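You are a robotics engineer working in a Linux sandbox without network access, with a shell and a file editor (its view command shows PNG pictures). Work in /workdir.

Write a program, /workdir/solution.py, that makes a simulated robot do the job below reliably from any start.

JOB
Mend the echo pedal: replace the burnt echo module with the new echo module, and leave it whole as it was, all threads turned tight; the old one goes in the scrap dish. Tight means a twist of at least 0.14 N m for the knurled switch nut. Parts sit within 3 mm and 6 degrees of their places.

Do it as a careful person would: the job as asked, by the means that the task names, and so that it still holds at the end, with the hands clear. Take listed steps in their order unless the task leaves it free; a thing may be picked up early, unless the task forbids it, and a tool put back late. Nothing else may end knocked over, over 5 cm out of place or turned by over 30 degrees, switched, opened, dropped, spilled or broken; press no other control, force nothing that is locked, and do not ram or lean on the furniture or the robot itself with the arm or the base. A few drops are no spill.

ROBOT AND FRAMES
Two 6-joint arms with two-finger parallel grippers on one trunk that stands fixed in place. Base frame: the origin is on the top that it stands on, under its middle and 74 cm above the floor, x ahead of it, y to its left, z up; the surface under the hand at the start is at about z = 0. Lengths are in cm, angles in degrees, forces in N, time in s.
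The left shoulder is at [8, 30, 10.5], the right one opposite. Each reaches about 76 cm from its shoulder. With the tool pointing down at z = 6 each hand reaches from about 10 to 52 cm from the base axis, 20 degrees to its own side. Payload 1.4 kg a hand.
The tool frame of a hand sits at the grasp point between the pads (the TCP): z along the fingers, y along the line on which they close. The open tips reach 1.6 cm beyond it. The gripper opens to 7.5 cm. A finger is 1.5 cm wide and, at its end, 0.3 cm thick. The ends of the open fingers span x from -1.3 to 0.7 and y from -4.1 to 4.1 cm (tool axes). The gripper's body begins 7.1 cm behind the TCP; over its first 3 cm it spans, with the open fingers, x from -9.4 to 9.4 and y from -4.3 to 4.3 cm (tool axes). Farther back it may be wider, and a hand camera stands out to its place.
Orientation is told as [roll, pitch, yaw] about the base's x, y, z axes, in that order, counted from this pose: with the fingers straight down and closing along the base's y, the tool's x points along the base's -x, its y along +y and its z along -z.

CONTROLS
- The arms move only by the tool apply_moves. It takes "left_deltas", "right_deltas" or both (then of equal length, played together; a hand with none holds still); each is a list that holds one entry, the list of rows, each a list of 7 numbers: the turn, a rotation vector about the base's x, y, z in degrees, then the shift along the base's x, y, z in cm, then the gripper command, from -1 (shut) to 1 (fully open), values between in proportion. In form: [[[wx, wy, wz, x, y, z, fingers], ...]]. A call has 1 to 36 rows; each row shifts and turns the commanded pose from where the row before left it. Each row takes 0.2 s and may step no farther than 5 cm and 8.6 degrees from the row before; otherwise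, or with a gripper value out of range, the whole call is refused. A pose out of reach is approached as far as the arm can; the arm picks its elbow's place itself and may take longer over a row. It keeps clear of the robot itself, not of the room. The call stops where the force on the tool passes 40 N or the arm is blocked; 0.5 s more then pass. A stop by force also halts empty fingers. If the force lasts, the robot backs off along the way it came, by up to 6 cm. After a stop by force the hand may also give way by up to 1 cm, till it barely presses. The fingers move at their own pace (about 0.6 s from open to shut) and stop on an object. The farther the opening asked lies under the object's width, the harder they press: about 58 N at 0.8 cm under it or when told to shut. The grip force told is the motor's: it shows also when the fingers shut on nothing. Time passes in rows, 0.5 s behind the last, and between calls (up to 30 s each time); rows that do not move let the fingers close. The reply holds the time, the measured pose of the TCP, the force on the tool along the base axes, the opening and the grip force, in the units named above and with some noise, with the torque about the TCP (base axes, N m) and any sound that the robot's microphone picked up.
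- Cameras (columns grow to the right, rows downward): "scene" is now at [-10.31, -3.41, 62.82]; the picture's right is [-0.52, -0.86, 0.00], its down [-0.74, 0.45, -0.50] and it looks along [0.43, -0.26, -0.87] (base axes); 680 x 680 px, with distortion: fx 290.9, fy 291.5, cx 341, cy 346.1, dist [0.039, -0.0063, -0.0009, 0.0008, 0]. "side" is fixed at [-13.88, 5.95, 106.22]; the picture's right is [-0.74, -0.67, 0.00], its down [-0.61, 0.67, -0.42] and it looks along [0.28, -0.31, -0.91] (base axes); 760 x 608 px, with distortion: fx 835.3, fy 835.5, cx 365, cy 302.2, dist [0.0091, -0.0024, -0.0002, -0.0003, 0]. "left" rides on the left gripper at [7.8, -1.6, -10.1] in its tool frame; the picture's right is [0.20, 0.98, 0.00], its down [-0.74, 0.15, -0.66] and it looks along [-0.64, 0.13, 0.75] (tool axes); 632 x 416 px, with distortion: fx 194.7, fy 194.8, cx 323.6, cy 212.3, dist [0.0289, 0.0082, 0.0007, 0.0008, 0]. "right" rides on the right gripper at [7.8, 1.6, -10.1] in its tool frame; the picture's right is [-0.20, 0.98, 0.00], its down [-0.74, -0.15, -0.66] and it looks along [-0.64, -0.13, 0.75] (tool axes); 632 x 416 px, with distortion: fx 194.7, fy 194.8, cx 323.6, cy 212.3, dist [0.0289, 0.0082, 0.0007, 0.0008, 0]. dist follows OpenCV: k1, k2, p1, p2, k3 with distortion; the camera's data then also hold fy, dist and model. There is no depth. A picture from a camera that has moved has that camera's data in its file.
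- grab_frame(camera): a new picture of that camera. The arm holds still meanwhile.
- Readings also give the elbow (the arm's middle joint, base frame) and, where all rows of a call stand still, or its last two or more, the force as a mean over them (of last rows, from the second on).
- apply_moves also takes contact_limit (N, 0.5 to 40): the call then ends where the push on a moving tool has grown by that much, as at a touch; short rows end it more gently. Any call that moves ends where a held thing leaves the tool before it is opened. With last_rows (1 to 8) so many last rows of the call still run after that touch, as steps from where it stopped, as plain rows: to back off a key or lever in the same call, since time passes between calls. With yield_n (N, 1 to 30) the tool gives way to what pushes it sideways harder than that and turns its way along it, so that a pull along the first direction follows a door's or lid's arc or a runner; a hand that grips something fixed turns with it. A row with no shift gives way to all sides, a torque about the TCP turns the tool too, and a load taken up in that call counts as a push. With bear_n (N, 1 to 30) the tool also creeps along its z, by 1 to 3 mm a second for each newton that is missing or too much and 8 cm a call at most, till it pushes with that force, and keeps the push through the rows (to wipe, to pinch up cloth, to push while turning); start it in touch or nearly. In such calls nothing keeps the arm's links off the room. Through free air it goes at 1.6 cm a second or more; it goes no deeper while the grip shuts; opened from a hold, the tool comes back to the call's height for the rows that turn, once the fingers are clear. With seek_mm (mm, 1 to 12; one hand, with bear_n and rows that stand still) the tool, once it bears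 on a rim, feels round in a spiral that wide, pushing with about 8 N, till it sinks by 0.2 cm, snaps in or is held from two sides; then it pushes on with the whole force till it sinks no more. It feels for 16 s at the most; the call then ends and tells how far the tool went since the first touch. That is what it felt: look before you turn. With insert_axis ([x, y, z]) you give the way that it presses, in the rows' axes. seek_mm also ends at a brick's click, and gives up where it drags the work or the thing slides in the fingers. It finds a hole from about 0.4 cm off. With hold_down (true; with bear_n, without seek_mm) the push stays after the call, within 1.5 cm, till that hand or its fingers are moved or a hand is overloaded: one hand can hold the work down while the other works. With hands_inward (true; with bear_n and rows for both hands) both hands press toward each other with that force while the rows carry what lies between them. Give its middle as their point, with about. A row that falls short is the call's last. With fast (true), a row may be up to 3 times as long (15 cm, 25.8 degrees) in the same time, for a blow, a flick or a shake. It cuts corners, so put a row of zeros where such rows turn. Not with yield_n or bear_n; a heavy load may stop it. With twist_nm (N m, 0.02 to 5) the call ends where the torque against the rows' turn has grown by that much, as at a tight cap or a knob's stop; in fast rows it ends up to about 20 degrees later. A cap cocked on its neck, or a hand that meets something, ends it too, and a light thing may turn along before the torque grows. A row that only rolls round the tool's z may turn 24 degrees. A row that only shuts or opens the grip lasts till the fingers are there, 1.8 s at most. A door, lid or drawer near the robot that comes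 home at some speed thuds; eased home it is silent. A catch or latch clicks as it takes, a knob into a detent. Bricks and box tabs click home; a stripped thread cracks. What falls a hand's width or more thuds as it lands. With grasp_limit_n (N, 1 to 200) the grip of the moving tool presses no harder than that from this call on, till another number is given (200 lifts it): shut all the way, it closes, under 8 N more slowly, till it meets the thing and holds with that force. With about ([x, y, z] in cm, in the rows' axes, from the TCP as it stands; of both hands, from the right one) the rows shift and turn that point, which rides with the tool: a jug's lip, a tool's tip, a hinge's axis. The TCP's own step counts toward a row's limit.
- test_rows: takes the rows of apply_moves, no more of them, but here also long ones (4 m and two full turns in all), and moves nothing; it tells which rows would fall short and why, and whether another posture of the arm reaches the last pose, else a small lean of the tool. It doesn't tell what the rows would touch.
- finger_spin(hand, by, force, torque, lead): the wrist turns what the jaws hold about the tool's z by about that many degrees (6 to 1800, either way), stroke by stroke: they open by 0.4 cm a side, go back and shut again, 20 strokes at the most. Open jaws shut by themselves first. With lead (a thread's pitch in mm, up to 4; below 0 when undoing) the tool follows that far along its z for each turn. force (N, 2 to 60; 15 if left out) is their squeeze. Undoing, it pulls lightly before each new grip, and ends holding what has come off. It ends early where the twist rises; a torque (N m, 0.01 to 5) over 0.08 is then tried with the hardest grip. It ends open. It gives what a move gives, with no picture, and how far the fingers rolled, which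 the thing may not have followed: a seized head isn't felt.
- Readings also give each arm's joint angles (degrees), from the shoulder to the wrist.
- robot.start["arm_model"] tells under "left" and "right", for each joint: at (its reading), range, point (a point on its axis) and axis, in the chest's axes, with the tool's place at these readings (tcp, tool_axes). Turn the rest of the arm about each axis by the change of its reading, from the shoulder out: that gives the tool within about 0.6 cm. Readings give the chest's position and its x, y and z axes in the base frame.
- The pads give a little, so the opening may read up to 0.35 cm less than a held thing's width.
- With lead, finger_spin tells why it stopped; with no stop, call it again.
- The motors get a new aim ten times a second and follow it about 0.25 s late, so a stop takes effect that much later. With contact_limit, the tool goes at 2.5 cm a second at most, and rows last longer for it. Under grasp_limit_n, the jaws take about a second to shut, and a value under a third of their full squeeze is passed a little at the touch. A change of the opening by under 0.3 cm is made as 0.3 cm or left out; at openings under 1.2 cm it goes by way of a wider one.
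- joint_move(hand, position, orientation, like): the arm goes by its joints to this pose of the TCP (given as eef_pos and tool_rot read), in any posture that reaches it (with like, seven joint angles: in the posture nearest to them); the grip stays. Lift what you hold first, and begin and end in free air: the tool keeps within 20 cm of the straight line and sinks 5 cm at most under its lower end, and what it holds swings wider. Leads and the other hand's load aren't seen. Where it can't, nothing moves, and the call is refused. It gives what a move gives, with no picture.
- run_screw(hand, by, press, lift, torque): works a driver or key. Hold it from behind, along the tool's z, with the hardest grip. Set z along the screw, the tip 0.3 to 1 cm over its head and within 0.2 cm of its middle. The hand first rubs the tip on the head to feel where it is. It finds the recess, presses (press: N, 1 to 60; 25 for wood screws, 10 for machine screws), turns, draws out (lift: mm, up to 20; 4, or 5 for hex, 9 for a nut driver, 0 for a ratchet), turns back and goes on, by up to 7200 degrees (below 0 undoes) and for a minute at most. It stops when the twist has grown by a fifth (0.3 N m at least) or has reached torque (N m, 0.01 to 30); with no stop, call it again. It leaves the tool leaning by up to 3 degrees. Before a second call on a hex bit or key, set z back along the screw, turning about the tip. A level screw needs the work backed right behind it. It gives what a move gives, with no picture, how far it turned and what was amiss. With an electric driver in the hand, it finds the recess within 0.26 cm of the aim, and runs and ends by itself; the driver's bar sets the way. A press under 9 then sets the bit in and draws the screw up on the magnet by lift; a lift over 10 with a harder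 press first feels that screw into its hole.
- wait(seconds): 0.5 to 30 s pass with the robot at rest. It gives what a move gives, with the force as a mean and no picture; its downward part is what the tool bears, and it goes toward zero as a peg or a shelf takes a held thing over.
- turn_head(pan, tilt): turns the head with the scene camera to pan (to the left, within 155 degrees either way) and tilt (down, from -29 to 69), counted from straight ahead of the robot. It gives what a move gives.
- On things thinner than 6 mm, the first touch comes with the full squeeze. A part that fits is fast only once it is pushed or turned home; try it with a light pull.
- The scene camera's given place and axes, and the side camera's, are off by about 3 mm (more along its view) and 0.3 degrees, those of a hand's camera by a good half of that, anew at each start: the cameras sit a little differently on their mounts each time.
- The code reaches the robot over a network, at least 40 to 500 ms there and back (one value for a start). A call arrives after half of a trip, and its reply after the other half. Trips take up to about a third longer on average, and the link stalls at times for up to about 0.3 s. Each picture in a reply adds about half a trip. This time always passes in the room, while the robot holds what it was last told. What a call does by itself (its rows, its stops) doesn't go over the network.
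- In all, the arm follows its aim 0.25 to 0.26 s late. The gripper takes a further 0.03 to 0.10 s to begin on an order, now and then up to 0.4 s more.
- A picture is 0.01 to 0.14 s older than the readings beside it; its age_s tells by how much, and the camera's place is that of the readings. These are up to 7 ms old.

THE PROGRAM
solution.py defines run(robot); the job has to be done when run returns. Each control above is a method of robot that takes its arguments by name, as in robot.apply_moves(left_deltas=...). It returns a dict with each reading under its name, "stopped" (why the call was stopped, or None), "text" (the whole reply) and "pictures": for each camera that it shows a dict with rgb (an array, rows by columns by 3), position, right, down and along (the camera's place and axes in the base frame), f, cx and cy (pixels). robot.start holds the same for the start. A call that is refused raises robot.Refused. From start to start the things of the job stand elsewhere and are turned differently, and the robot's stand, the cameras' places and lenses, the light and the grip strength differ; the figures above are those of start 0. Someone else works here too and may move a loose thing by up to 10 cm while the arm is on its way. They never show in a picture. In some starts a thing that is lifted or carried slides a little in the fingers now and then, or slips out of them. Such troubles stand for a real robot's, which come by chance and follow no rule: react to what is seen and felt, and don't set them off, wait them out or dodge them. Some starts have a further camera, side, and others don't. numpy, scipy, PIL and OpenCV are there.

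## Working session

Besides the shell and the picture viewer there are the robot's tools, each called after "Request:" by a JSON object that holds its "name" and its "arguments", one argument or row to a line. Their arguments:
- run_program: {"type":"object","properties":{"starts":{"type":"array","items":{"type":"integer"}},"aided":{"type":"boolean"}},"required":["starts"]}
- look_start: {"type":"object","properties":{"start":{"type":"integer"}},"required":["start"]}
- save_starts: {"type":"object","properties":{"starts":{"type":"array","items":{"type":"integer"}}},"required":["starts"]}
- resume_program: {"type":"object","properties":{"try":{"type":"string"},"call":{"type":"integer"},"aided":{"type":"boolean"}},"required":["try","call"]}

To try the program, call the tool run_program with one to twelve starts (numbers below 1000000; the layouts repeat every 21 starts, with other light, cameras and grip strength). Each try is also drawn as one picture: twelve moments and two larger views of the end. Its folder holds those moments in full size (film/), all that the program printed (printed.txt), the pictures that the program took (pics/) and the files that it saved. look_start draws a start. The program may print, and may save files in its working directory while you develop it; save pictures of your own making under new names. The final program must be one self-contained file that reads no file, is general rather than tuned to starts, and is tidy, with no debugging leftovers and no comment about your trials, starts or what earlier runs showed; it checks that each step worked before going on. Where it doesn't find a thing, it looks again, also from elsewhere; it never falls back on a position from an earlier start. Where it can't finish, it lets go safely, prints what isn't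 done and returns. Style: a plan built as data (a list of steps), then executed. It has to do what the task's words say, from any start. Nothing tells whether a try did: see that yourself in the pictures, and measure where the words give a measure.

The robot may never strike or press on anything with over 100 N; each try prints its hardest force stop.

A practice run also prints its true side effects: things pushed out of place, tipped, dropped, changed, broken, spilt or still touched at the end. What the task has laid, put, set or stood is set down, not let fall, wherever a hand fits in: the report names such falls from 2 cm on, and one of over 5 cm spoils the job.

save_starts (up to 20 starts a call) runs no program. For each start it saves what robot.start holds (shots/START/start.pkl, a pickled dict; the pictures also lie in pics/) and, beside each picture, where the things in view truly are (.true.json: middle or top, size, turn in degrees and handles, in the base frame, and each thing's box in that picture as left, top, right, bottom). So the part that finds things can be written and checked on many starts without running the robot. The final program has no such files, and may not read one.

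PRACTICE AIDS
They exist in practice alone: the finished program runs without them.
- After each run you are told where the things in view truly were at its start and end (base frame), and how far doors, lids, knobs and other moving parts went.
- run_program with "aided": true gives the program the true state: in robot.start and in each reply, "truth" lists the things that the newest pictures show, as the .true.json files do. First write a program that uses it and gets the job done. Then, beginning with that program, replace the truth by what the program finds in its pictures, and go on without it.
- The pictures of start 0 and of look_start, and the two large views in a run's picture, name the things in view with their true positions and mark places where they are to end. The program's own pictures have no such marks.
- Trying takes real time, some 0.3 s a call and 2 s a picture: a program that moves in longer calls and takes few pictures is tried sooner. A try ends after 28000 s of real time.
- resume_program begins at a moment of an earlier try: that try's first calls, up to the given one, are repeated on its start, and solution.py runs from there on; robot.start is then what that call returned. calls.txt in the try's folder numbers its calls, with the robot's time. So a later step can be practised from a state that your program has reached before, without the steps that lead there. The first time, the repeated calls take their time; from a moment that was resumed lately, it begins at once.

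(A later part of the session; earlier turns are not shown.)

```bash
cd /workdir; mkdir -p tmp; cat > tmp/layouts.py <<'E'
import pickle, json, os
for s in range(40):
    d=pickle.load(open(f'shots/{s}/start.pkl','rb'))
    T=json.load(open(f'shots/{s}/pics/000_scene.true.json'))['things']
    print('==',s,list(d['pictures']), d['left_eef_pos'],d['right_eef_pos'],d['head pan, tilt'],d['chest position'], d['pictures']['scene']['position'])
    out=[]
    other=set()
    for t in T:
        if any(k in t['name'] for k in ('echo','knob','nut','scrap')):
            out.append(f"{t['name'][-12:]} {t.get('centre',t.get('top'))} {t.get('size') if 'knob' not in t['name'] or len(out)<5 else ''} {t.get('yaw')}")
        else: other.add(t['name'])
    if s<22: print('  ','; '.join(out)); print('  ',other)
E
python3 tmp/layouts.py; python3 -c "import cv2,scipy,numpy;print(cv2.__version__,scipy.__version__,numpy.__version__)"; python3 -c "import matplotlib"; python3 -c "import mujoco"
```

```text
== 0 ['scene', 'right', 'left', 'side'] [39.87, 29.61, 10.25] [30.7, -29.7, 12.27] [-31.0, 60.3] [-0.01, 0.01, 10.5] [-10.31  -3.41  62.82]
   o pedal base [23.1, -24.9, 2.7] [16.0, 5.8, 5.3] -75.0;  pedal cover [23.1, -24.9, 2.2] [16.0, 5.8, 3.1] -75.0;  echo module [13.5, -3.0, 1.3] [2.2, 3.4, 1.8] -99.0; d switch nut [24.7, -31.0, 4.1] [2.2, 2.2, 0.9] -75.0; pedal knob [21.5, -18.9, 4.6] [1.7, 1.7, 1.6] -75.0; pedal knob [22.3, -22.0, 4.6]  -75.0; pedal knob [23.1, -25.1, 4.6]  -75.0; scrap dish [14.4, -46.0, 0.4] [10.2, 8.2] -113.0
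   {'patch lead', 'patch lead tray', 'power plug'}
== 1 ['scene', 'right', 'left', 'side'] [39.81, 29.65, 11.71] [30.54, -29.65, 12.46] [-31.5, 66.4] [0.01, -0.01, 10.49] [-10.97  -3.07  62.16]
   o pedal base [13.1, -10.9, 2.7] [16.0, 5.8, 5.3] -133.0;  pedal cover [13.1, -10.9, 2.2] [16.0, 5.8, 3.1] -133.0;  echo module [15.5, 9.5, 1.3] [2.2, 3.4, 1.8] -96.0; d switch nut [8.8, -15.4, 4.1] [2.2, 2.2, 0.9] -133.0; pedal knob [17.4, -6.4, 4.6] [1.7, 1.7, 1.6] -133.0; pedal knob [15.2, -8.7, 4.6]  -133.0; pedal knob [13.0, -11.0, 4.6]  -133.0; scrap dish [20.9, -41.7, 0.4] [10.2, 8.2] -111.0; edal leaflet [43.3, -24.4, 13.3] [42.0, 19.3, 26.5] -76.0
   {'patch plug', 'patch lead', 'patch lead tray', 'power plug'}
== 2 ['scene', 'right', 'left', 'side'] [30.61, 29.69, 12.64] [39.81, -29.65, 11.85] [19.9, 68.8] [0.01, 0.01, 10.49] [-10.74   1.9   61.92]
   o pedal base [19.8, 11.9, 2.7] [16.0, 5.8, 5.3] -31.0;  pedal cover [19.8, 11.9, 2.2] [16.0, 5.8, 3.1] -31.0;  echo module [18.6, 34.6, 1.3] [2.2, 3.4, 1.8] -90.0; d switch nut [25.2, 8.7, 4.1] [2.2, 2.2, 0.9] -31.0; pedal knob [14.4, 15.1, 4.6] [1.7, 1.7, 1.6] -31.0; pedal knob [17.2, 13.4, 4.6]  -31.0; pedal knob [19.9, 11.8, 4.6]  -31.0; scrap dish [14.9, -11.0, 0.4] [10.2, 8.2] -68.0; edal leaflet [41.2, 4.0, 13.3] [42.0, 19.3, 26.5] -95.0; scrap dish [14.9, -11.0, 0.7] [11.0, 9.0, 1.4] -68.0
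   {'spares dish', 'blue tour t-shirt', 'patch plug', 'patch lead', 'masking tape roll'}
== 3 ['scene', 'right', 'left', 'side'] [39.84, 29.64, 11.74] [30.31, -29.7, 12.58] [-30.2, 65.3] [0.02, 0.01, 10.51] [-10.8   -3.03  62.27]
   o pedal base [23.1, -16.6, 2.7] [16.0, 5.8, 5.3] -70.0;  pedal cover [23.1, -16.6, 2.2] [16.0, 5.8, 3.1] -70.0;  echo module [18.5, 0.1, 1.3] [2.2, 3.4, 1.8] -96.0; d switch nut [25.2, -22.6, 4.1] [2.2, 2.2, 0.9] -70.0; pedal knob [21.0, -10.8, 4.6] [1.7, 1.7, 1.6] -70.0; pedal knob [22.1, -13.8, 4.6]  -70.0; pedal knob [23.2, -16.8, 4.6]  -70.0; scrap dish [14.4, -45.7, 0.4] [10.2, 8.2] -74.0; edal leaflet [43.5, -28.9, 13.3] [42.0, 19.3, 26.5] -80.0
   {'patch lead', 'patch lead tray', 'power plug'}
== 4 ['scene', 'right', 'left', 'side'] [39.82, 29.66, 12.21] [30.73, -29.72, 12.32] [-29.3, 68.8] [-0.01, 0.0, 10.47] [-11.12  -2.73  61.91]
   o pedal base [23.4, -19.7, 2.7] [16.0, 5.8, 5.3] -61.0;  pedal cover [23.4, -19.7, 2.2] [16.0, 5.8, 3.1] -61.0;  echo module [16.4, 6.5, 1.3] [2.2, 3.4, 1.8] -92.0; d switch nut [26.4, -25.3, 4.1] [2.2, 2.2, 0.9] -61.0; pedal knob [20.4, -14.3, 4.6] [1.7, 1.7, 1.6] -61.0; pedal knob [21.9, -17.1, 4.6]  -61.0; pedal knob [23.5, -19.9, 4.6]  -61.0; scrap dish [19.5, -40.4, 0.4] [10.2, 8.2] -82.0
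   {'patch plug', 'patch lead', 'patch lead tray', 'power plug'}
== 5 ['scene', 'right', 'left', 'side'] [39.54, 29.67, 11.58] [30.7, -29.72, 12.33] [-37.4, 68.8] [-0.01, -0.02, 10.51] [-11.55  -3.39  61.92]
   o pedal base [23.9, -15.9, 2.7] [16.0, 5.8, 5.3] -112.0;  pedal cover [23.9, -15.9, 2.2] [16.0, 5.8, 3.1] -112.0;  echo module [18.5, 0.7, 1.3] [2.2, 3.4, 1.8] -97.0; d switch nut [21.5, -21.7, 4.1] [2.2, 2.2, 0.9] -112.0; pedal knob [26.3, -10.2, 4.6] [1.7, 1.7, 1.6] -112.0; pedal knob [25.0, -13.1, 4.6]  -112.0; pedal knob [23.8, -16.1, 4.6]  -112.0; scrap dish [16.4, -45.5, 0.4] [10.2, 8.2] -83.0; edal leaflet [43.8, -23.8, 13.3] [42.0, 19.3, 26.5] -94.0
   {'patch lead', 'patch lead tray', 'power plug'}
== 6 ['scene', 'right', 'left', 'side'] [39.74, 29.6, 11.65] [30.5, -29.68, 12.46] [-12.7, 53.1] [0.0, -0.02, 10.5] [-8.77 -1.63 63.71]
   o pedal base [23.1, 2.2, 2.7] [16.0, 5.8, 5.3] -120.0;  pedal cover [23.1, 2.2, 2.2] [16.0, 5.8, 3.1] -120.0;  echo module [16.6, 18.2, 1.3] [2.2, 3.4, 1.8] -97.0; d switch nut [20.0, -3.3, 4.1] [2.2, 2.2, 0.9] -120.0; pedal knob [26.2, 7.6, 4.6] [1.7, 1.7, 1.6] -120.0; pedal knob [24.6, 4.8, 4.6]  -120.0; pedal knob [23.0, 2.0, 4.6]  -120.0; scrap dish [21.7, -32.8, 0.4] [10.2, 8.2] -83.0; scrap dish [21.7, -32.8, 0.7] [11.0, 9.0, 1.4] -83.0; edal leaflet [42.6, -10.8, 13.3] [42.0, 19.3, 26.5] -90.0
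   {'patch plug', 'patch lead', 'power plug'}
== 7 ['scene', 'right', 'left', 'side'] [30.52, 29.68, 13.11] [39.82, -29.67, 11.97] [18.9, 60.3] [-0.0, 0.01, 10.51] [-9.73  2.15 62.82]
   o pedal base [13.7, 13.1, 2.7] [16.0, 5.8, 5.3] -94.0;  pedal cover [13.7, 13.1, 2.2] [16.0, 5.8, 3.1] -94.0;  echo module [16.1, 40.4, 1.3] [2.2, 3.4, 1.8] -79.0; d switch nut [13.3, 6.8, 4.1] [2.2, 2.2, 0.9] -94.0; pedal knob [14.2, 19.3, 4.6] [1.7, 1.7, 1.6] -94.0; pedal knob [13.9, 16.1, 4.6]  -94.0; pedal knob [13.7, 12.9, 4.6]  -94.0; scrap dish [14.1, -8.7, 0.4] [10.2, 8.2] -74.0; edal leaflet [42.6, 8.9, 13.3] [42.0, 19.3, 26.5] -98.0; scrap dish [14.1, -8.7, 0.7] [11.0, 9.0, 1.4] -74.0
   {'spares dish', 'blue tour t-shirt', 'copper wire spool', 'patch plug', 'patch lead', 'masking tape roll'}
== 8 ['scene', 'right', 'left', 'side'] [39.76, 29.63, 10.46] [30.57, -29.65, 12.47] [-27.5, 64.4] [-0.0, 0.02, 10.49] [-10.56  -2.83  62.36]
   o pedal base [24.3, -7.7, 2.7] [16.0, 5.8, 5.3] -77.0;  pedal cover [24.3, -7.6, 2.2] [16.0, 5.8, 3.1] -77.0;  echo module [14.2, 10.8, 1.3] [2.2, 3.4, 1.8] -95.0; d switch nut [25.8, -13.8, 4.1] [2.2, 2.2, 0.9] -77.0; pedal knob [22.9, -1.6, 4.6] [1.7, 1.7, 1.6] -77.0; pedal knob [23.6, -4.7, 4.6]  -77.0; pedal knob [24.4, -7.8, 4.6]  -77.0; scrap dish [22.5, -40.2, 0.4] [10.2, 8.2] -106.0
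   {'patch plug', 'patch lead', 'patch lead tray', 'power plug'}
== 9 ['scene', 'right', 'left', 'side'] [30.52, 29.71, 13.21] [39.67, -29.65, 11.9] [15.8, 55.9] [0.0, 0.01, 10.49] [-9.14  1.93 63.35]
   o pedal base [16.4, 13.5, 2.7] [16.0, 5.8, 5.3] -88.0;  pedal cover [16.4, 13.5, 2.2] [16.0, 5.8, 3.1] -88.0;  echo module [20.8, 35.0, 1.3] [2.2, 3.4, 1.8] -82.0; d switch nut [16.6, 7.2, 4.1] [2.2, 2.2, 0.9] -88.0; pedal knob [16.2, 19.7, 4.6] [1.7, 1.7, 1.6] -88.0; pedal knob [16.3, 16.5, 4.6]  -88.0; pedal knob [16.4, 13.3, 4.6]  -88.0; scrap dish [20.9, -13.1, 0.4] [10.2, 8.2] -93.0; edal leaflet [43.0, 23.1, 13.3] [42.0, 19.3, 26.5] -97.0; scrap dish [20.9, -13.1, 0.7] [11.0, 9.0, 1.4] -93.0
   {'blue tour t-shirt', 'spares dish', 'patch plug', 'patch lead', 'masking tape roll'}
== 10 ['scene', 'right', 'left', 'side'] [39.67, 29.61, 11.48] [23.67, -46.4, 12.53] [-29.7, 62.8] [-0.0, -0.0, 10.5] [-10.49  -3.14  62.54]
   o pedal base [15.5, -16.6, 2.7] [16.0, 5.8, 5.3] -88.0;  pedal cover [15.5, -16.6, 2.2] [16.0, 5.8, 3.1] -88.0;  echo module [17.4, 0.7, 1.3] [2.2, 3.4, 1.8] -102.0; d switch nut [15.7, -22.9, 4.1] [2.2, 2.2, 0.9] -88.0; pedal knob [15.2, -10.4, 4.6] [1.7, 1.7, 1.6] -88.0; pedal knob [15.3, -13.6, 4.6]  -88.0; pedal knob [15.5, -16.8, 4.6]  -88.0
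   {'patch lead', 'patch lead tray', 'power plug'}
== 11 ['scene', 'right', 'left', 'side'] [30.56, 29.67, 12.59] [39.41, -29.65, 12.11] [30.7, 58.7] [-0.01, -0.01, 10.5] [-10.14   3.47  63.01]
   o pedal base [17.2, 10.7, 2.7] [16.0, 5.8, 5.3] -65.0;  pedal cover [17.2, 10.7, 2.2] [16.0, 5.8, 3.1] -65.0;  echo module [21.2, 40.5, 1.3] [2.2, 3.4, 1.8] -95.0; d switch nut [19.9, 5.0, 4.1] [2.2, 2.2, 0.9] -65.0; pedal knob [14.5, 16.3, 4.6] [1.7, 1.7, 1.6] -65.0; pedal knob [15.9, 13.4, 4.6]  -65.0; pedal knob [17.3, 10.5, 4.6]  -65.0; scrap dish [14.0, -5.5, 0.4] [10.2, 8.2] -99.0; edal leaflet [43.2, 26.9, 13.3] [42.0, 19.3, 26.5] -85.0; scrap dish [14.0, -5.5, 0.7] [11.0, 9.0, 1.4] -99.0
   {'spares dish', 'blue tour t-shirt', 'copper wire spool', 'patch plug', 'patch lead', 'masking tape roll'}
== 12 ['scene', 'right', 'left', 'side'] [39.83, 29.63, 11.61] [30.68, -29.66, 12.38] [-14.8, 63.8] [-0.01, 0.02, 10.5] [-9.98 -1.58 62.43]
   o pedal base [20.5, -10.8, 2.7] [16.0, 5.8, 5.3] -134.0;  pedal cover [20.5, -10.8, 2.2] [16.0, 5.8, 3.1] -134.0;  echo module [14.9, 17.4, 1.3] [2.2, 3.4, 1.8] -86.0; d switch nut [16.1, -15.3, 4.1] [2.2, 2.2, 0.9] -134.0; pedal knob [24.8, -6.4, 4.6] [1.7, 1.7, 1.6] -134.0; pedal knob [22.6, -8.7, 4.6]  -134.0; pedal knob [20.4, -11.0, 4.6]  -134.0; scrap dish [22.1, -31.2, 0.4] [10.2, 8.2] -105.0; scrap dish [22.1, -31.2, 0.7] [11.0, 9.0, 1.4] -105.0
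   {'patch plug', 'patch lead', 'power plug'}
== 13 ['scene', 'right', 'left', 'side'] [39.83, 29.64, 11.0] [39.7, -29.71, 11.84] [-16.2, 64.1] [-0.0, 0.0, 10.49] [-10.07  -1.73  62.39]
   o pedal base [14.9, -8.5, 2.7] [16.0, 5.8, 5.3] -108.0;  pedal cover [14.9, -8.5, 2.2] [16.0, 5.8, 3.1] -108.0;  echo module [18.7, 19.8, 1.3] [2.2, 3.4, 1.8] -87.0; d switch nut [13.0, -14.5, 4.1] [2.2, 2.2, 0.9] -108.0; pedal knob [16.8, -2.6, 4.6] [1.7, 1.7, 1.6] -108.0; pedal knob [15.8, -5.7, 4.6]  -108.0; pedal knob [14.9, -8.7, 4.6]  -108.0; scrap dish [21.5, -31.8, 0.4] [10.2, 8.2] -108.0; scrap dish [21.5, -31.8, 0.7] [11.0, 9.0, 1.4] -108.0
   {'patch plug', 'patch lead', 'power plug'}
== 14 ['scene', 'right', 'left', 'side'] [39.79, 29.73, 12.14] [30.71, -29.69, 12.21] [-30.7, 68.8] [-0.0, -0.02, 10.52] [-11.19  -2.86  61.91]
   o pedal base [21.3, -21.4, 2.7] [16.0, 5.8, 5.3] -77.0;  pedal cover [21.3, -21.4, 2.2] [16.0, 5.8, 3.1] -77.0;  echo module [15.5, 0.6, 1.3] [2.2, 3.4, 1.8] -106.0; d switch nut [22.7, -27.5, 4.1] [2.2, 2.2, 0.9] -77.0; pedal knob [19.9, -15.3, 4.6] [1.7, 1.7, 1.6] -77.0; pedal knob [20.6, -18.5, 4.6]  -77.0; pedal knob [21.4, -21.6, 4.6]  -77.0; scrap dish [13.8, -46.8, 0.4] [10.2, 8.2] -100.0
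   {'patch lead', 'patch lead tray', 'power plug'}
== 15 ['scene', 'right', 'left', 'side'] [39.31, 29.69, 11.69] [30.65, -29.66, 12.37] [-26.7, 64.4] [0.02, -0.02, 10.52] [-10.51  -2.76  62.36]
   o pedal base [20.9, -11.6, 2.7] [16.0, 5.8, 5.3] -64.0;  pedal cover [20.9, -11.6, 2.2] [16.0, 5.8, 3.1] -64.0;  echo module [19.5, 10.5, 1.3] [2.2, 3.4, 1.8] -81.0; d switch nut [23.7, -17.3, 4.1] [2.2, 2.2, 0.9] -64.0; pedal knob [18.2, -6.0, 4.6] [1.7, 1.7, 1.6] -64.0; pedal knob [19.6, -8.9, 4.6]  -64.0; pedal knob [21.0, -11.8, 4.6]  -64.0; scrap dish [20.1, -40.4, 0.4] [10.2, 8.2] -108.0
   {'patch plug', 'patch lead', 'patch lead tray', 'power plug'}
== 16 ['scene', 'right', 'left', 'side'] [30.25, 29.63, 14.5] [39.75, -29.64, 11.78] [16.9, 68.8] [0.01, 0.0, 10.5] [-10.65   1.62  61.92]
   o pedal base [21.7, 16.0, 2.7] [16.0, 5.8, 5.3] -122.0;  pedal cover [21.7, 16.0, 2.2] [16.0, 5.8, 3.1] -122.0;  echo module [18.2, 40.4, 1.3] [2.2, 3.4, 1.8] -113.0; d switch nut [18.4, 10.7, 4.1] [2.2, 2.2, 0.9] -122.0; pedal knob [25.0, 21.3, 4.6] [1.7, 1.7, 1.6] -122.0; pedal knob [23.3, 18.6, 4.6]  -122.0; pedal knob [21.6, 15.8, 4.6]  -122.0; scrap dish [19.3, -11.1, 0.4] [10.2, 8.2] -120.0; edal leaflet [43.1, 18.6, 13.3] [42.0, 19.3, 26.5] -99.0; scrap dish [19.3, -11.1, 0.7] [11.0, 9.0, 1.4] -120.0
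   {'spares dish', 'blue tour t-shirt', 'copper wire spool', 'patch plug', 'patch lead', 'masking tape roll'}
== 17 ['scene', 'right', 'left', 'side'] [39.88, 29.61, 11.58] [30.55, -29.75, 12.45] [-22.5, 61.7] [-0.01, -0.01, 10.51] [-10.03  -2.48  62.66]
   o pedal base [15.2, -11.1, 2.7] [16.0, 5.8, 5.3] -129.0;  pedal cover [15.2, -11.1, 2.2] [16.0, 5.8, 3.1] -129.0;  echo module [15.9, 8.7, 1.3] [2.2, 3.4, 1.8] -104.0; d switch nut [11.2, -16.0, 4.1] [2.2, 2.2, 0.9] -129.0; pedal knob [19.1, -6.3, 4.6] [1.7, 1.7, 1.6] -129.0; pedal knob [17.1, -8.8, 4.6]  -129.0; pedal knob [15.1, -11.2, 4.6]  -129.0; scrap dish [21.4, -41.8, 0.4] [10.2, 8.2] -76.0
   {'patch plug', 'patch lead', 'patch lead tray', 'power plug'}
== 18 ['scene', 'right', 'left', 'side'] [39.73, 29.64, 12.25] [30.77, -29.69, 12.3] [-18.8, 66.5] [-0.0, -0.02, 10.5] [-10.44  -1.89  62.14]
   o pedal base [13.6, -9.2, 2.7] [16.0, 5.8, 5.3] -136.0;  pedal cover [13.6, -9.2, 2.2] [16.0, 5.8, 3.1] -136.0;  echo module [18.6, 10.3, 1.3] [2.2, 3.4, 1.8] -112.0; d switch nut [9.0, -13.6, 4.1] [2.2, 2.2, 0.9] -136.0; pedal knob [18.0, -4.9, 4.6] [1.7, 1.7, 1.6] -136.0; pedal knob [15.7, -7.1, 4.6]  -136.0; pedal knob [13.4, -9.4, 4.6]  -136.0; scrap dish [22.4, -38.7, 0.4] [10.2, 8.2] -85.0; scrap dish [22.4, -38.7, 0.7] [11.0, 9.0, 1.4] -85.0
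   {'patch plug', 'patch lead', 'patch lead tray', 'power plug'}
== 19 ['scene', 'right', 'left', 'side'] [30.59, 29.76, 14.86] [39.72, -29.66, 11.85] [16.0, 62.0] [-0.0, -0.0, 10.51] [-9.83  1.77 62.62]
   o pedal base [23.9, 11.0, 2.7] [16.0, 5.8, 5.3] -80.0;  pedal cover [23.9, 11.0, 2.2] [16.0, 5.8, 3.1] -80.0;  echo module [18.2, 40.7, 1.3] [2.2, 3.4, 1.8] -99.0; d switch nut [24.9, 4.7, 4.1] [2.2, 2.2, 0.9] -80.0; pedal knob [22.8, 17.1, 4.6] [1.7, 1.7, 1.6] -80.0; pedal knob [23.4, 13.9, 4.6]  -80.0; pedal knob [23.9, 10.8, 4.6]  -80.0; scrap dish [16.5, -7.6, 0.4] [10.2, 8.2] -67.0; edal leaflet [42.4, 22.7, 13.3] [42.0, 19.3, 26.5] -89.0; scrap dish [16.5, -7.6, 0.7] [11.0, 9.0, 1.4] -67.0
   {'spares dish', 'blue tour t-shirt', 'copper wire spool', 'patch plug', 'patch lead', 'masking tape roll'}
== 20 ['scene', 'right', 'left', 'side'] [39.83, 29.63, 11.62] [30.5, -29.68, 12.42] [-24.7, 55.5] [-0.0, 0.0, 10.51] [-9.5  -2.99 63.39]
   o pedal base [18.6, -21.1, 2.7] [16.0, 5.8, 5.3] -58.0;  pedal cover [18.6, -21.1, 2.2] [16.0, 5.8, 3.1] -58.0;  echo module [15.6, 7.7, 1.3] [2.2, 3.4, 1.8] -68.0; d switch nut [21.9, -26.5, 4.1] [2.2, 2.2, 0.9] -58.0; pedal knob [15.3, -15.9, 4.6] [1.7, 1.7, 1.6] -58.0; pedal knob [17.0, -18.6, 4.6]  -58.0; pedal knob [18.7, -21.3, 4.6]  -58.0; scrap dish [20.5, -39.1, 0.4] [10.2, 8.2] -91.0; edal leaflet [43.0, -21.2, 13.3] [42.0, 19.3, 26.5] -101.0
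   {'patch plug', 'patch lead', 'patch lead tray', 'power plug'}
== 21 ['scene', 'right', 'left', 'side'] [39.86, 29.62, 10.27] [30.71, -29.69, 12.3] [-48.1, 64.5] [0.0, 0.01, 10.5] [-11.91  -4.56  62.36]
   o pedal base [23.1, -24.9, 2.7] [16.0, 5.8, 5.3] -75.0;  pedal cover [23.1, -24.9, 2.2] [16.0, 5.8, 3.1] -75.0;  echo module [13.5, -3.0, 1.3] [2.2, 3.4, 1.8] -99.0; d switch nut [24.7, -31.0, 4.1] [2.2, 2.2, 0.9] -75.0; pedal knob [21.5, -18.9, 4.6] [1.7, 1.7, 1.6] -75.0; pedal knob [22.3, -22.0, 4.6]  -75.0; pedal knob [23.1, -25.1, 4.6]  -75.0; scrap dish [14.4, -46.0, 0.4] [10.2, 8.2] -113.0
   {'patch lead', 'patch lead tray', 'power plug'}
== 22 ['scene', 'right', 'left', 'side'] [39.82, 29.65, 11.72] [30.52, -29.68, 12.47] [-33.3, 68.8] [-0.01, -0.01, 10.5] [-11.32  -3.06  61.92]
== 23 ['scene', 'right', 'left', 'side'] [30.56, 29.66, 12.63] [39.79, -29.62, 11.81] [13.3, 66.7] [0.0, 0.01, 10.49] [-10.31   1.35  62.11]
== 24 ['scene', 'right', 'left', 'side'] [39.84, 29.64, 11.76] [30.29, -29.67, 12.57] [-38.1, 66.0] [-0.0, 0.01, 10.5] [-11.33  -3.67  62.19]
== 25 ['scene', 'right', 'left', 'side'] [39.79, 29.66, 12.2] [30.7, -29.7, 12.3] [-17.8, 53.8] [0.0, 0.01, 10.51] [-9.02 -2.24 63.61]
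== 26 ['scene', 'right', 'left', 'side'] [39.54, 29.66, 11.58] [30.7, -29.71, 12.32] [-28.7, 68.0] [0.01, 0.01, 10.5] [-11.01  -2.73  62.  ]
== 27 ['scene', 'right', 'left', 'side'] [39.76, 29.6, 11.62] [30.56, -29.67, 12.46] [-9.6, 64.6] [-0.01, -0.01, 10.5] [-9.96 -1.01 62.34]
== 28 ['scene', 'right', 'left', 'side'] [30.52, 29.67, 13.12] [39.82, -29.68, 11.99] [19.1, 68.7] [0.0, 0.01, 10.48] [-10.71   1.83  61.92]
== 29 ['scene', 'right', 'left', 'side'] [39.77, 29.63, 10.47] [30.56, -29.66, 12.45] [-33.1, 68.8] [0.0, -0.0, 10.5] [-11.31  -3.05  61.92]
== 30 ['scene', 'right', 'left', 'side'] [30.52, 29.71, 13.19] [39.7, -29.66, 11.91] [7.5, 59.2] [0.0, 0.01, 10.5] [-9.31  0.88 62.95]
== 31 ['scene', 'right', 'left', 'side'] [39.67, 29.63, 11.49] [23.67, -46.38, 12.52] [-43.8, 64.7] [-0.0, 0.0, 10.51] [-11.59  -4.23  62.33]
== 32 ['scene', 'right', 'left', 'side'] [30.59, 29.69, 12.59] [39.43, -29.63, 12.15] [29.3, 55.6] [0.0, 0.02, 10.48] [-9.77  3.49 63.38]
== 33 ['scene', 'right', 'left', 'side'] [39.77, 29.59, 11.62] [30.68, -29.66, 12.39] [-14.4, 63.7] [0.01, 0.01, 10.49] [-9.96 -1.55 62.44]
== 34 ['scene', 'right', 'left', 'side'] [39.85, 29.64, 11.0] [39.71, -29.68, 11.84] [-18.3, 68.8] [0.01, 0.03, 10.51] [-10.69  -1.76  61.92]
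== 35 ['scene', 'right', 'left', 'side'] [39.77, 29.72, 12.1] [30.68, -29.67, 12.21] [-40.8, 68.8] [-0.01, -0.01, 10.51] [-11.77  -3.66  61.92]
== 36 ['scene', 'right', 'left', 'side'] [39.31, 29.69, 11.72] [30.65, -29.65, 12.36] [-20.9, 54.4] [-0.01, -0.02, 10.49] [-9.21 -2.6  63.54]
== 37 ['scene', 'right', 'left', 'side'] [30.24, 29.63, 14.5] [39.74, -29.66, 11.77] [20.3, 67.8] [-0.0, -0.0, 10.49] [-10.64   1.98  62.01]
== 38 ['scene', 'right', 'left', 'side'] [39.85, 29.62, 11.57] [30.57, -29.74, 12.45] [-19.7, 67.7] [0.02, 0.02, 10.52] [-10.62  -1.93  62.02]
== 39 ['scene', 'right', 'left', 'side'] [39.76, 29.66, 12.27] [30.76, -29.67, 12.31] [-31.6, 65.4] [-0.01, -0.0, 10.51] [-10.87  -3.15  62.26]
4.12.0 1.16.1 2.3.5Traceback (most recent call last):
  File "<string>", line 1, in <module>
    import matplotlib
ModuleNotFoundError: No module named 'matplotlib'
```

```bash
cd /workdir; cat > tmp/mont.py <<'E'
import sys, cv2, numpy as np
def mont(ims, cols, size=None):
    if size: ims=[cv2.resize(i,size,interpolation=cv2.INTER_AREA if size[0]<i.shape[1] else cv2.INTER_CUBIC) for i in ims]
    h=max(i.shape[0] for i in ims); w=max(i.shape[1] for i in ims)
    rows=(len(ims)+cols-1)//cols
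    M=np.zeros((rows*h,cols*w,3),np.uint8)
    for k,i in enumerate(ims):
        M[k//cols*h:k//cols*h+i.shape[0],k%cols*w:k%cols*w+i.shape[1]]=i
    return M
if __name__=='__main__':
    out=sys.argv[1]; cols=int(sys.argv[2]); sc=float(sys.argv[3])
    ims=[]
    for f in sys.argv[4:]:
        i=cv2.imread(f); i=cv2.resize(i,None,fx=sc,fy=sc,interpolation=cv2.INTER_AREA if sc<1 else cv2.INTER_CUBIC)
        cv2.putText(i,f[-28:],(4,14),0,0.5,(0,255,255),1); ims.append(i)
    cv2.imwrite(out,mont(ims,cols))
E
python3 tmp/mont.py tmp/m1.png 2 1 shots/{1,2,6,7}/pics/000_side.png;python3 tmp/mont.py tmp/m2.png 3 1 shots/{1,2,6,7,9,12}/pics/000_scene.png
```

```text
(no output)
```

View /workdir/tmp/m1.png

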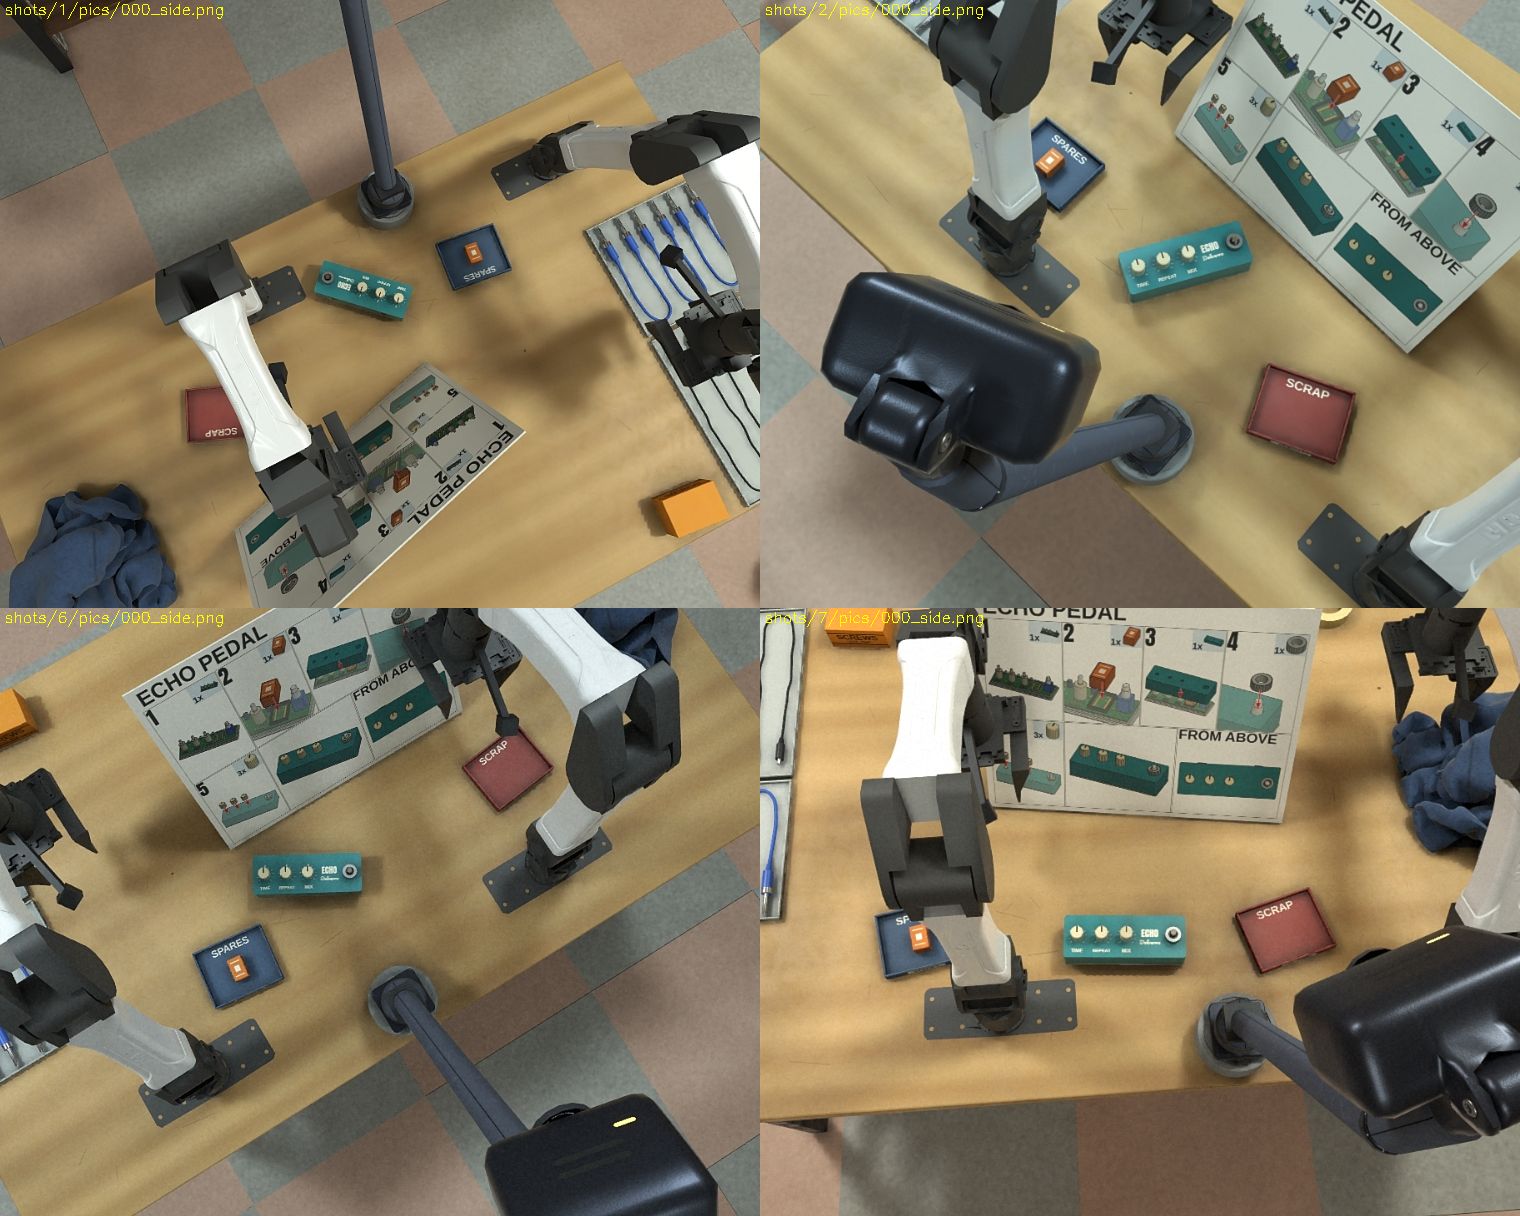

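View /workdir/tmp/m2.png

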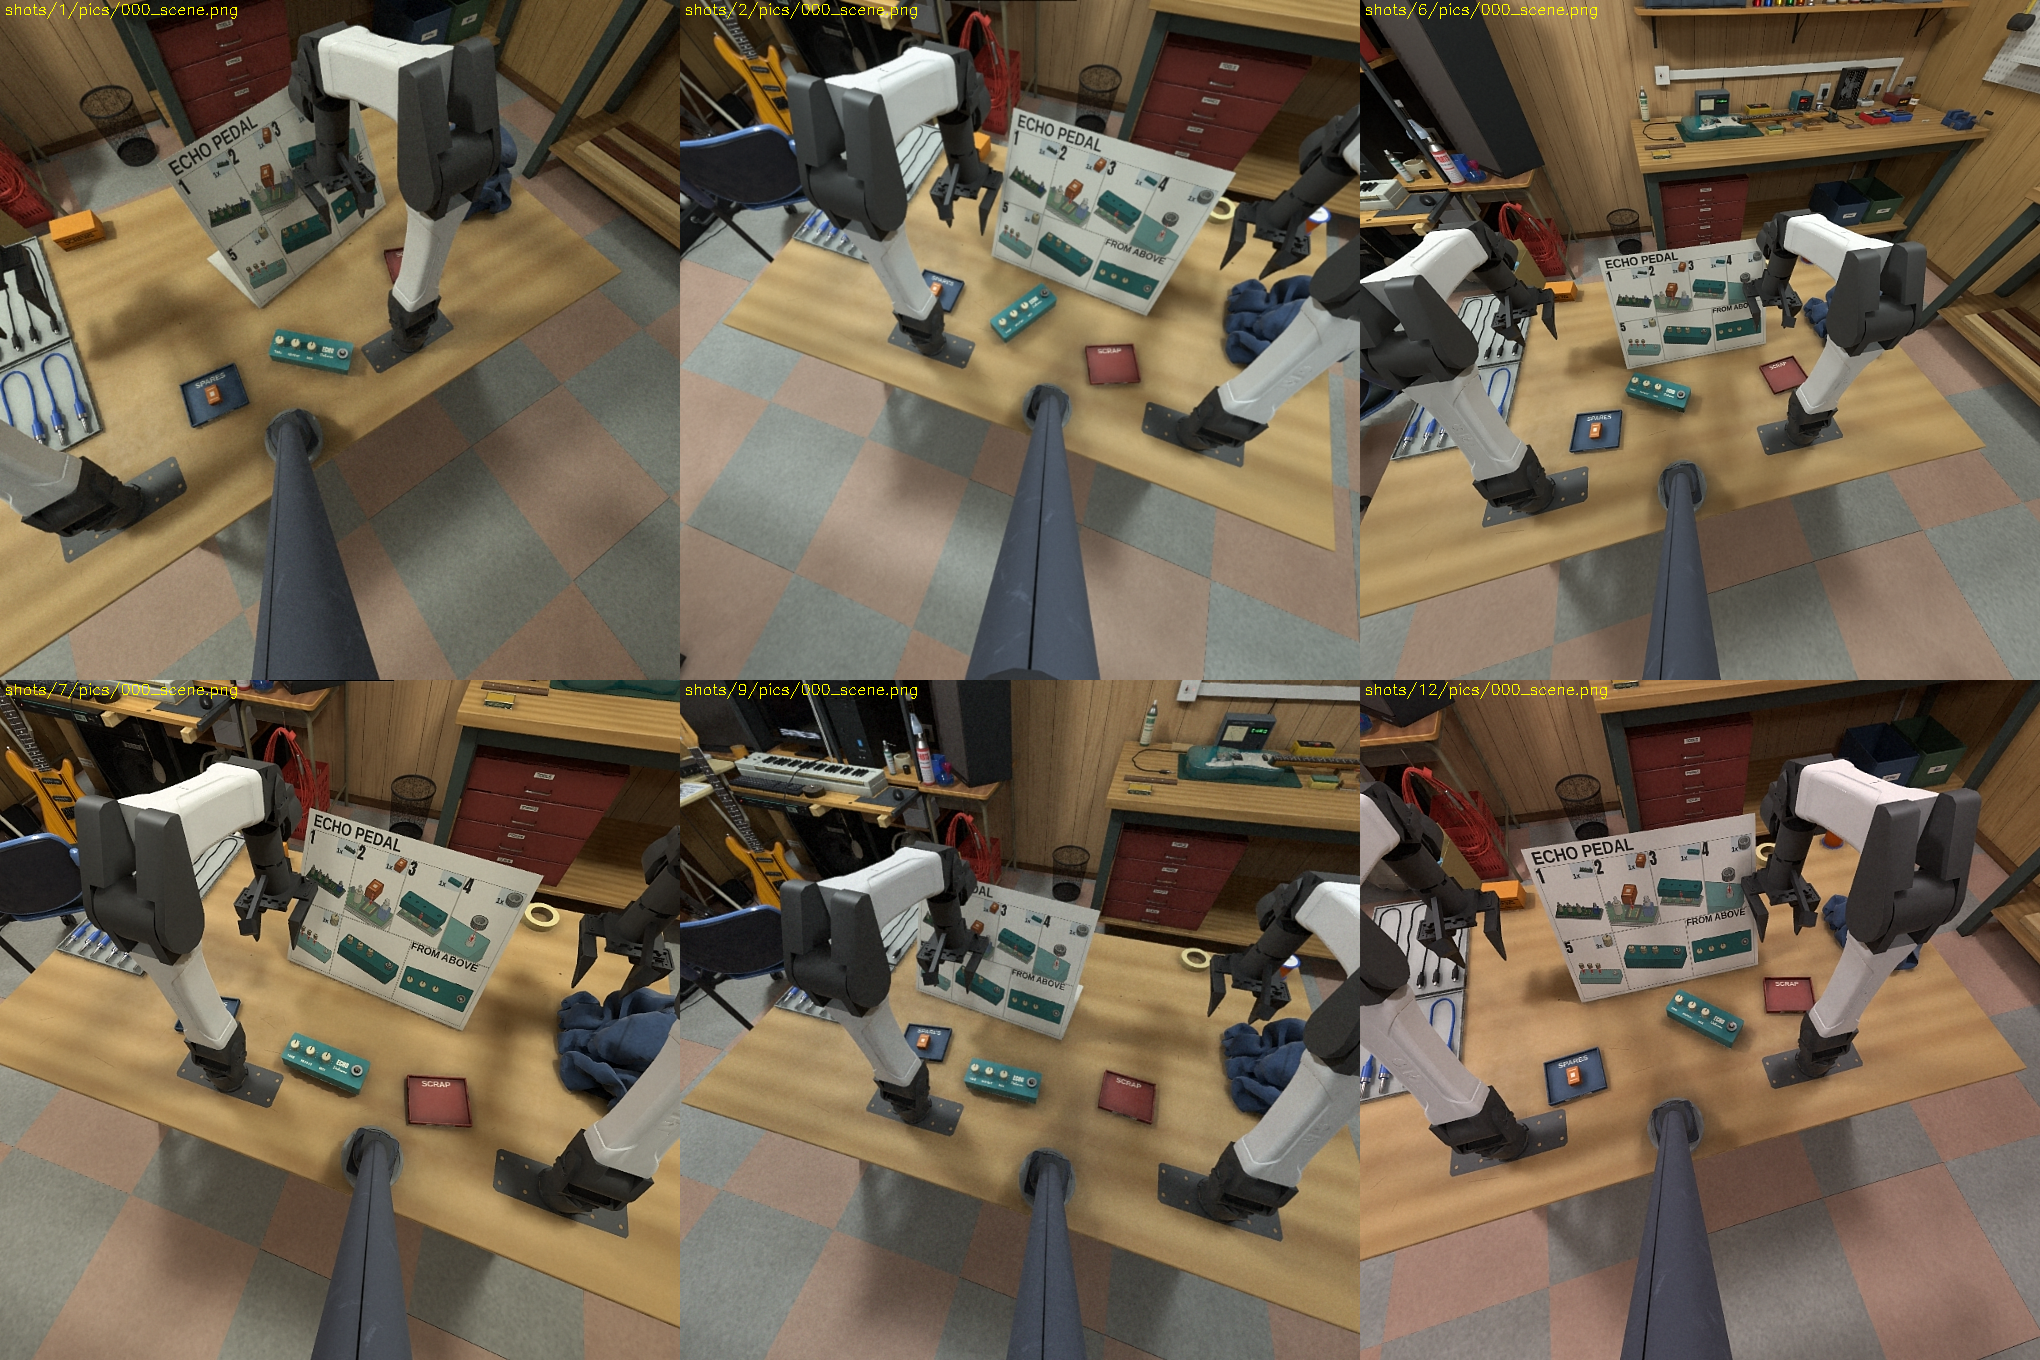

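```bash
cd /workdir; python3 tmp/mont.py tmp/m1.png 5 0.5 shots/{20..39}/pics/000_side.png; python3 - <<'E'
import cv2
i=cv2.imread('shots/2/pics/000_side.png')
M=cv2.getRotationMatrix2D((600,160),42,4.0); M[:,2]+= (800-600,550-160)
cv2.imwrite('tmp/a.png',cv2.warpAffine(i,M,(1600,1100),flags=cv2.INTER_CUBIC))
E
```

```text
(no output)
```

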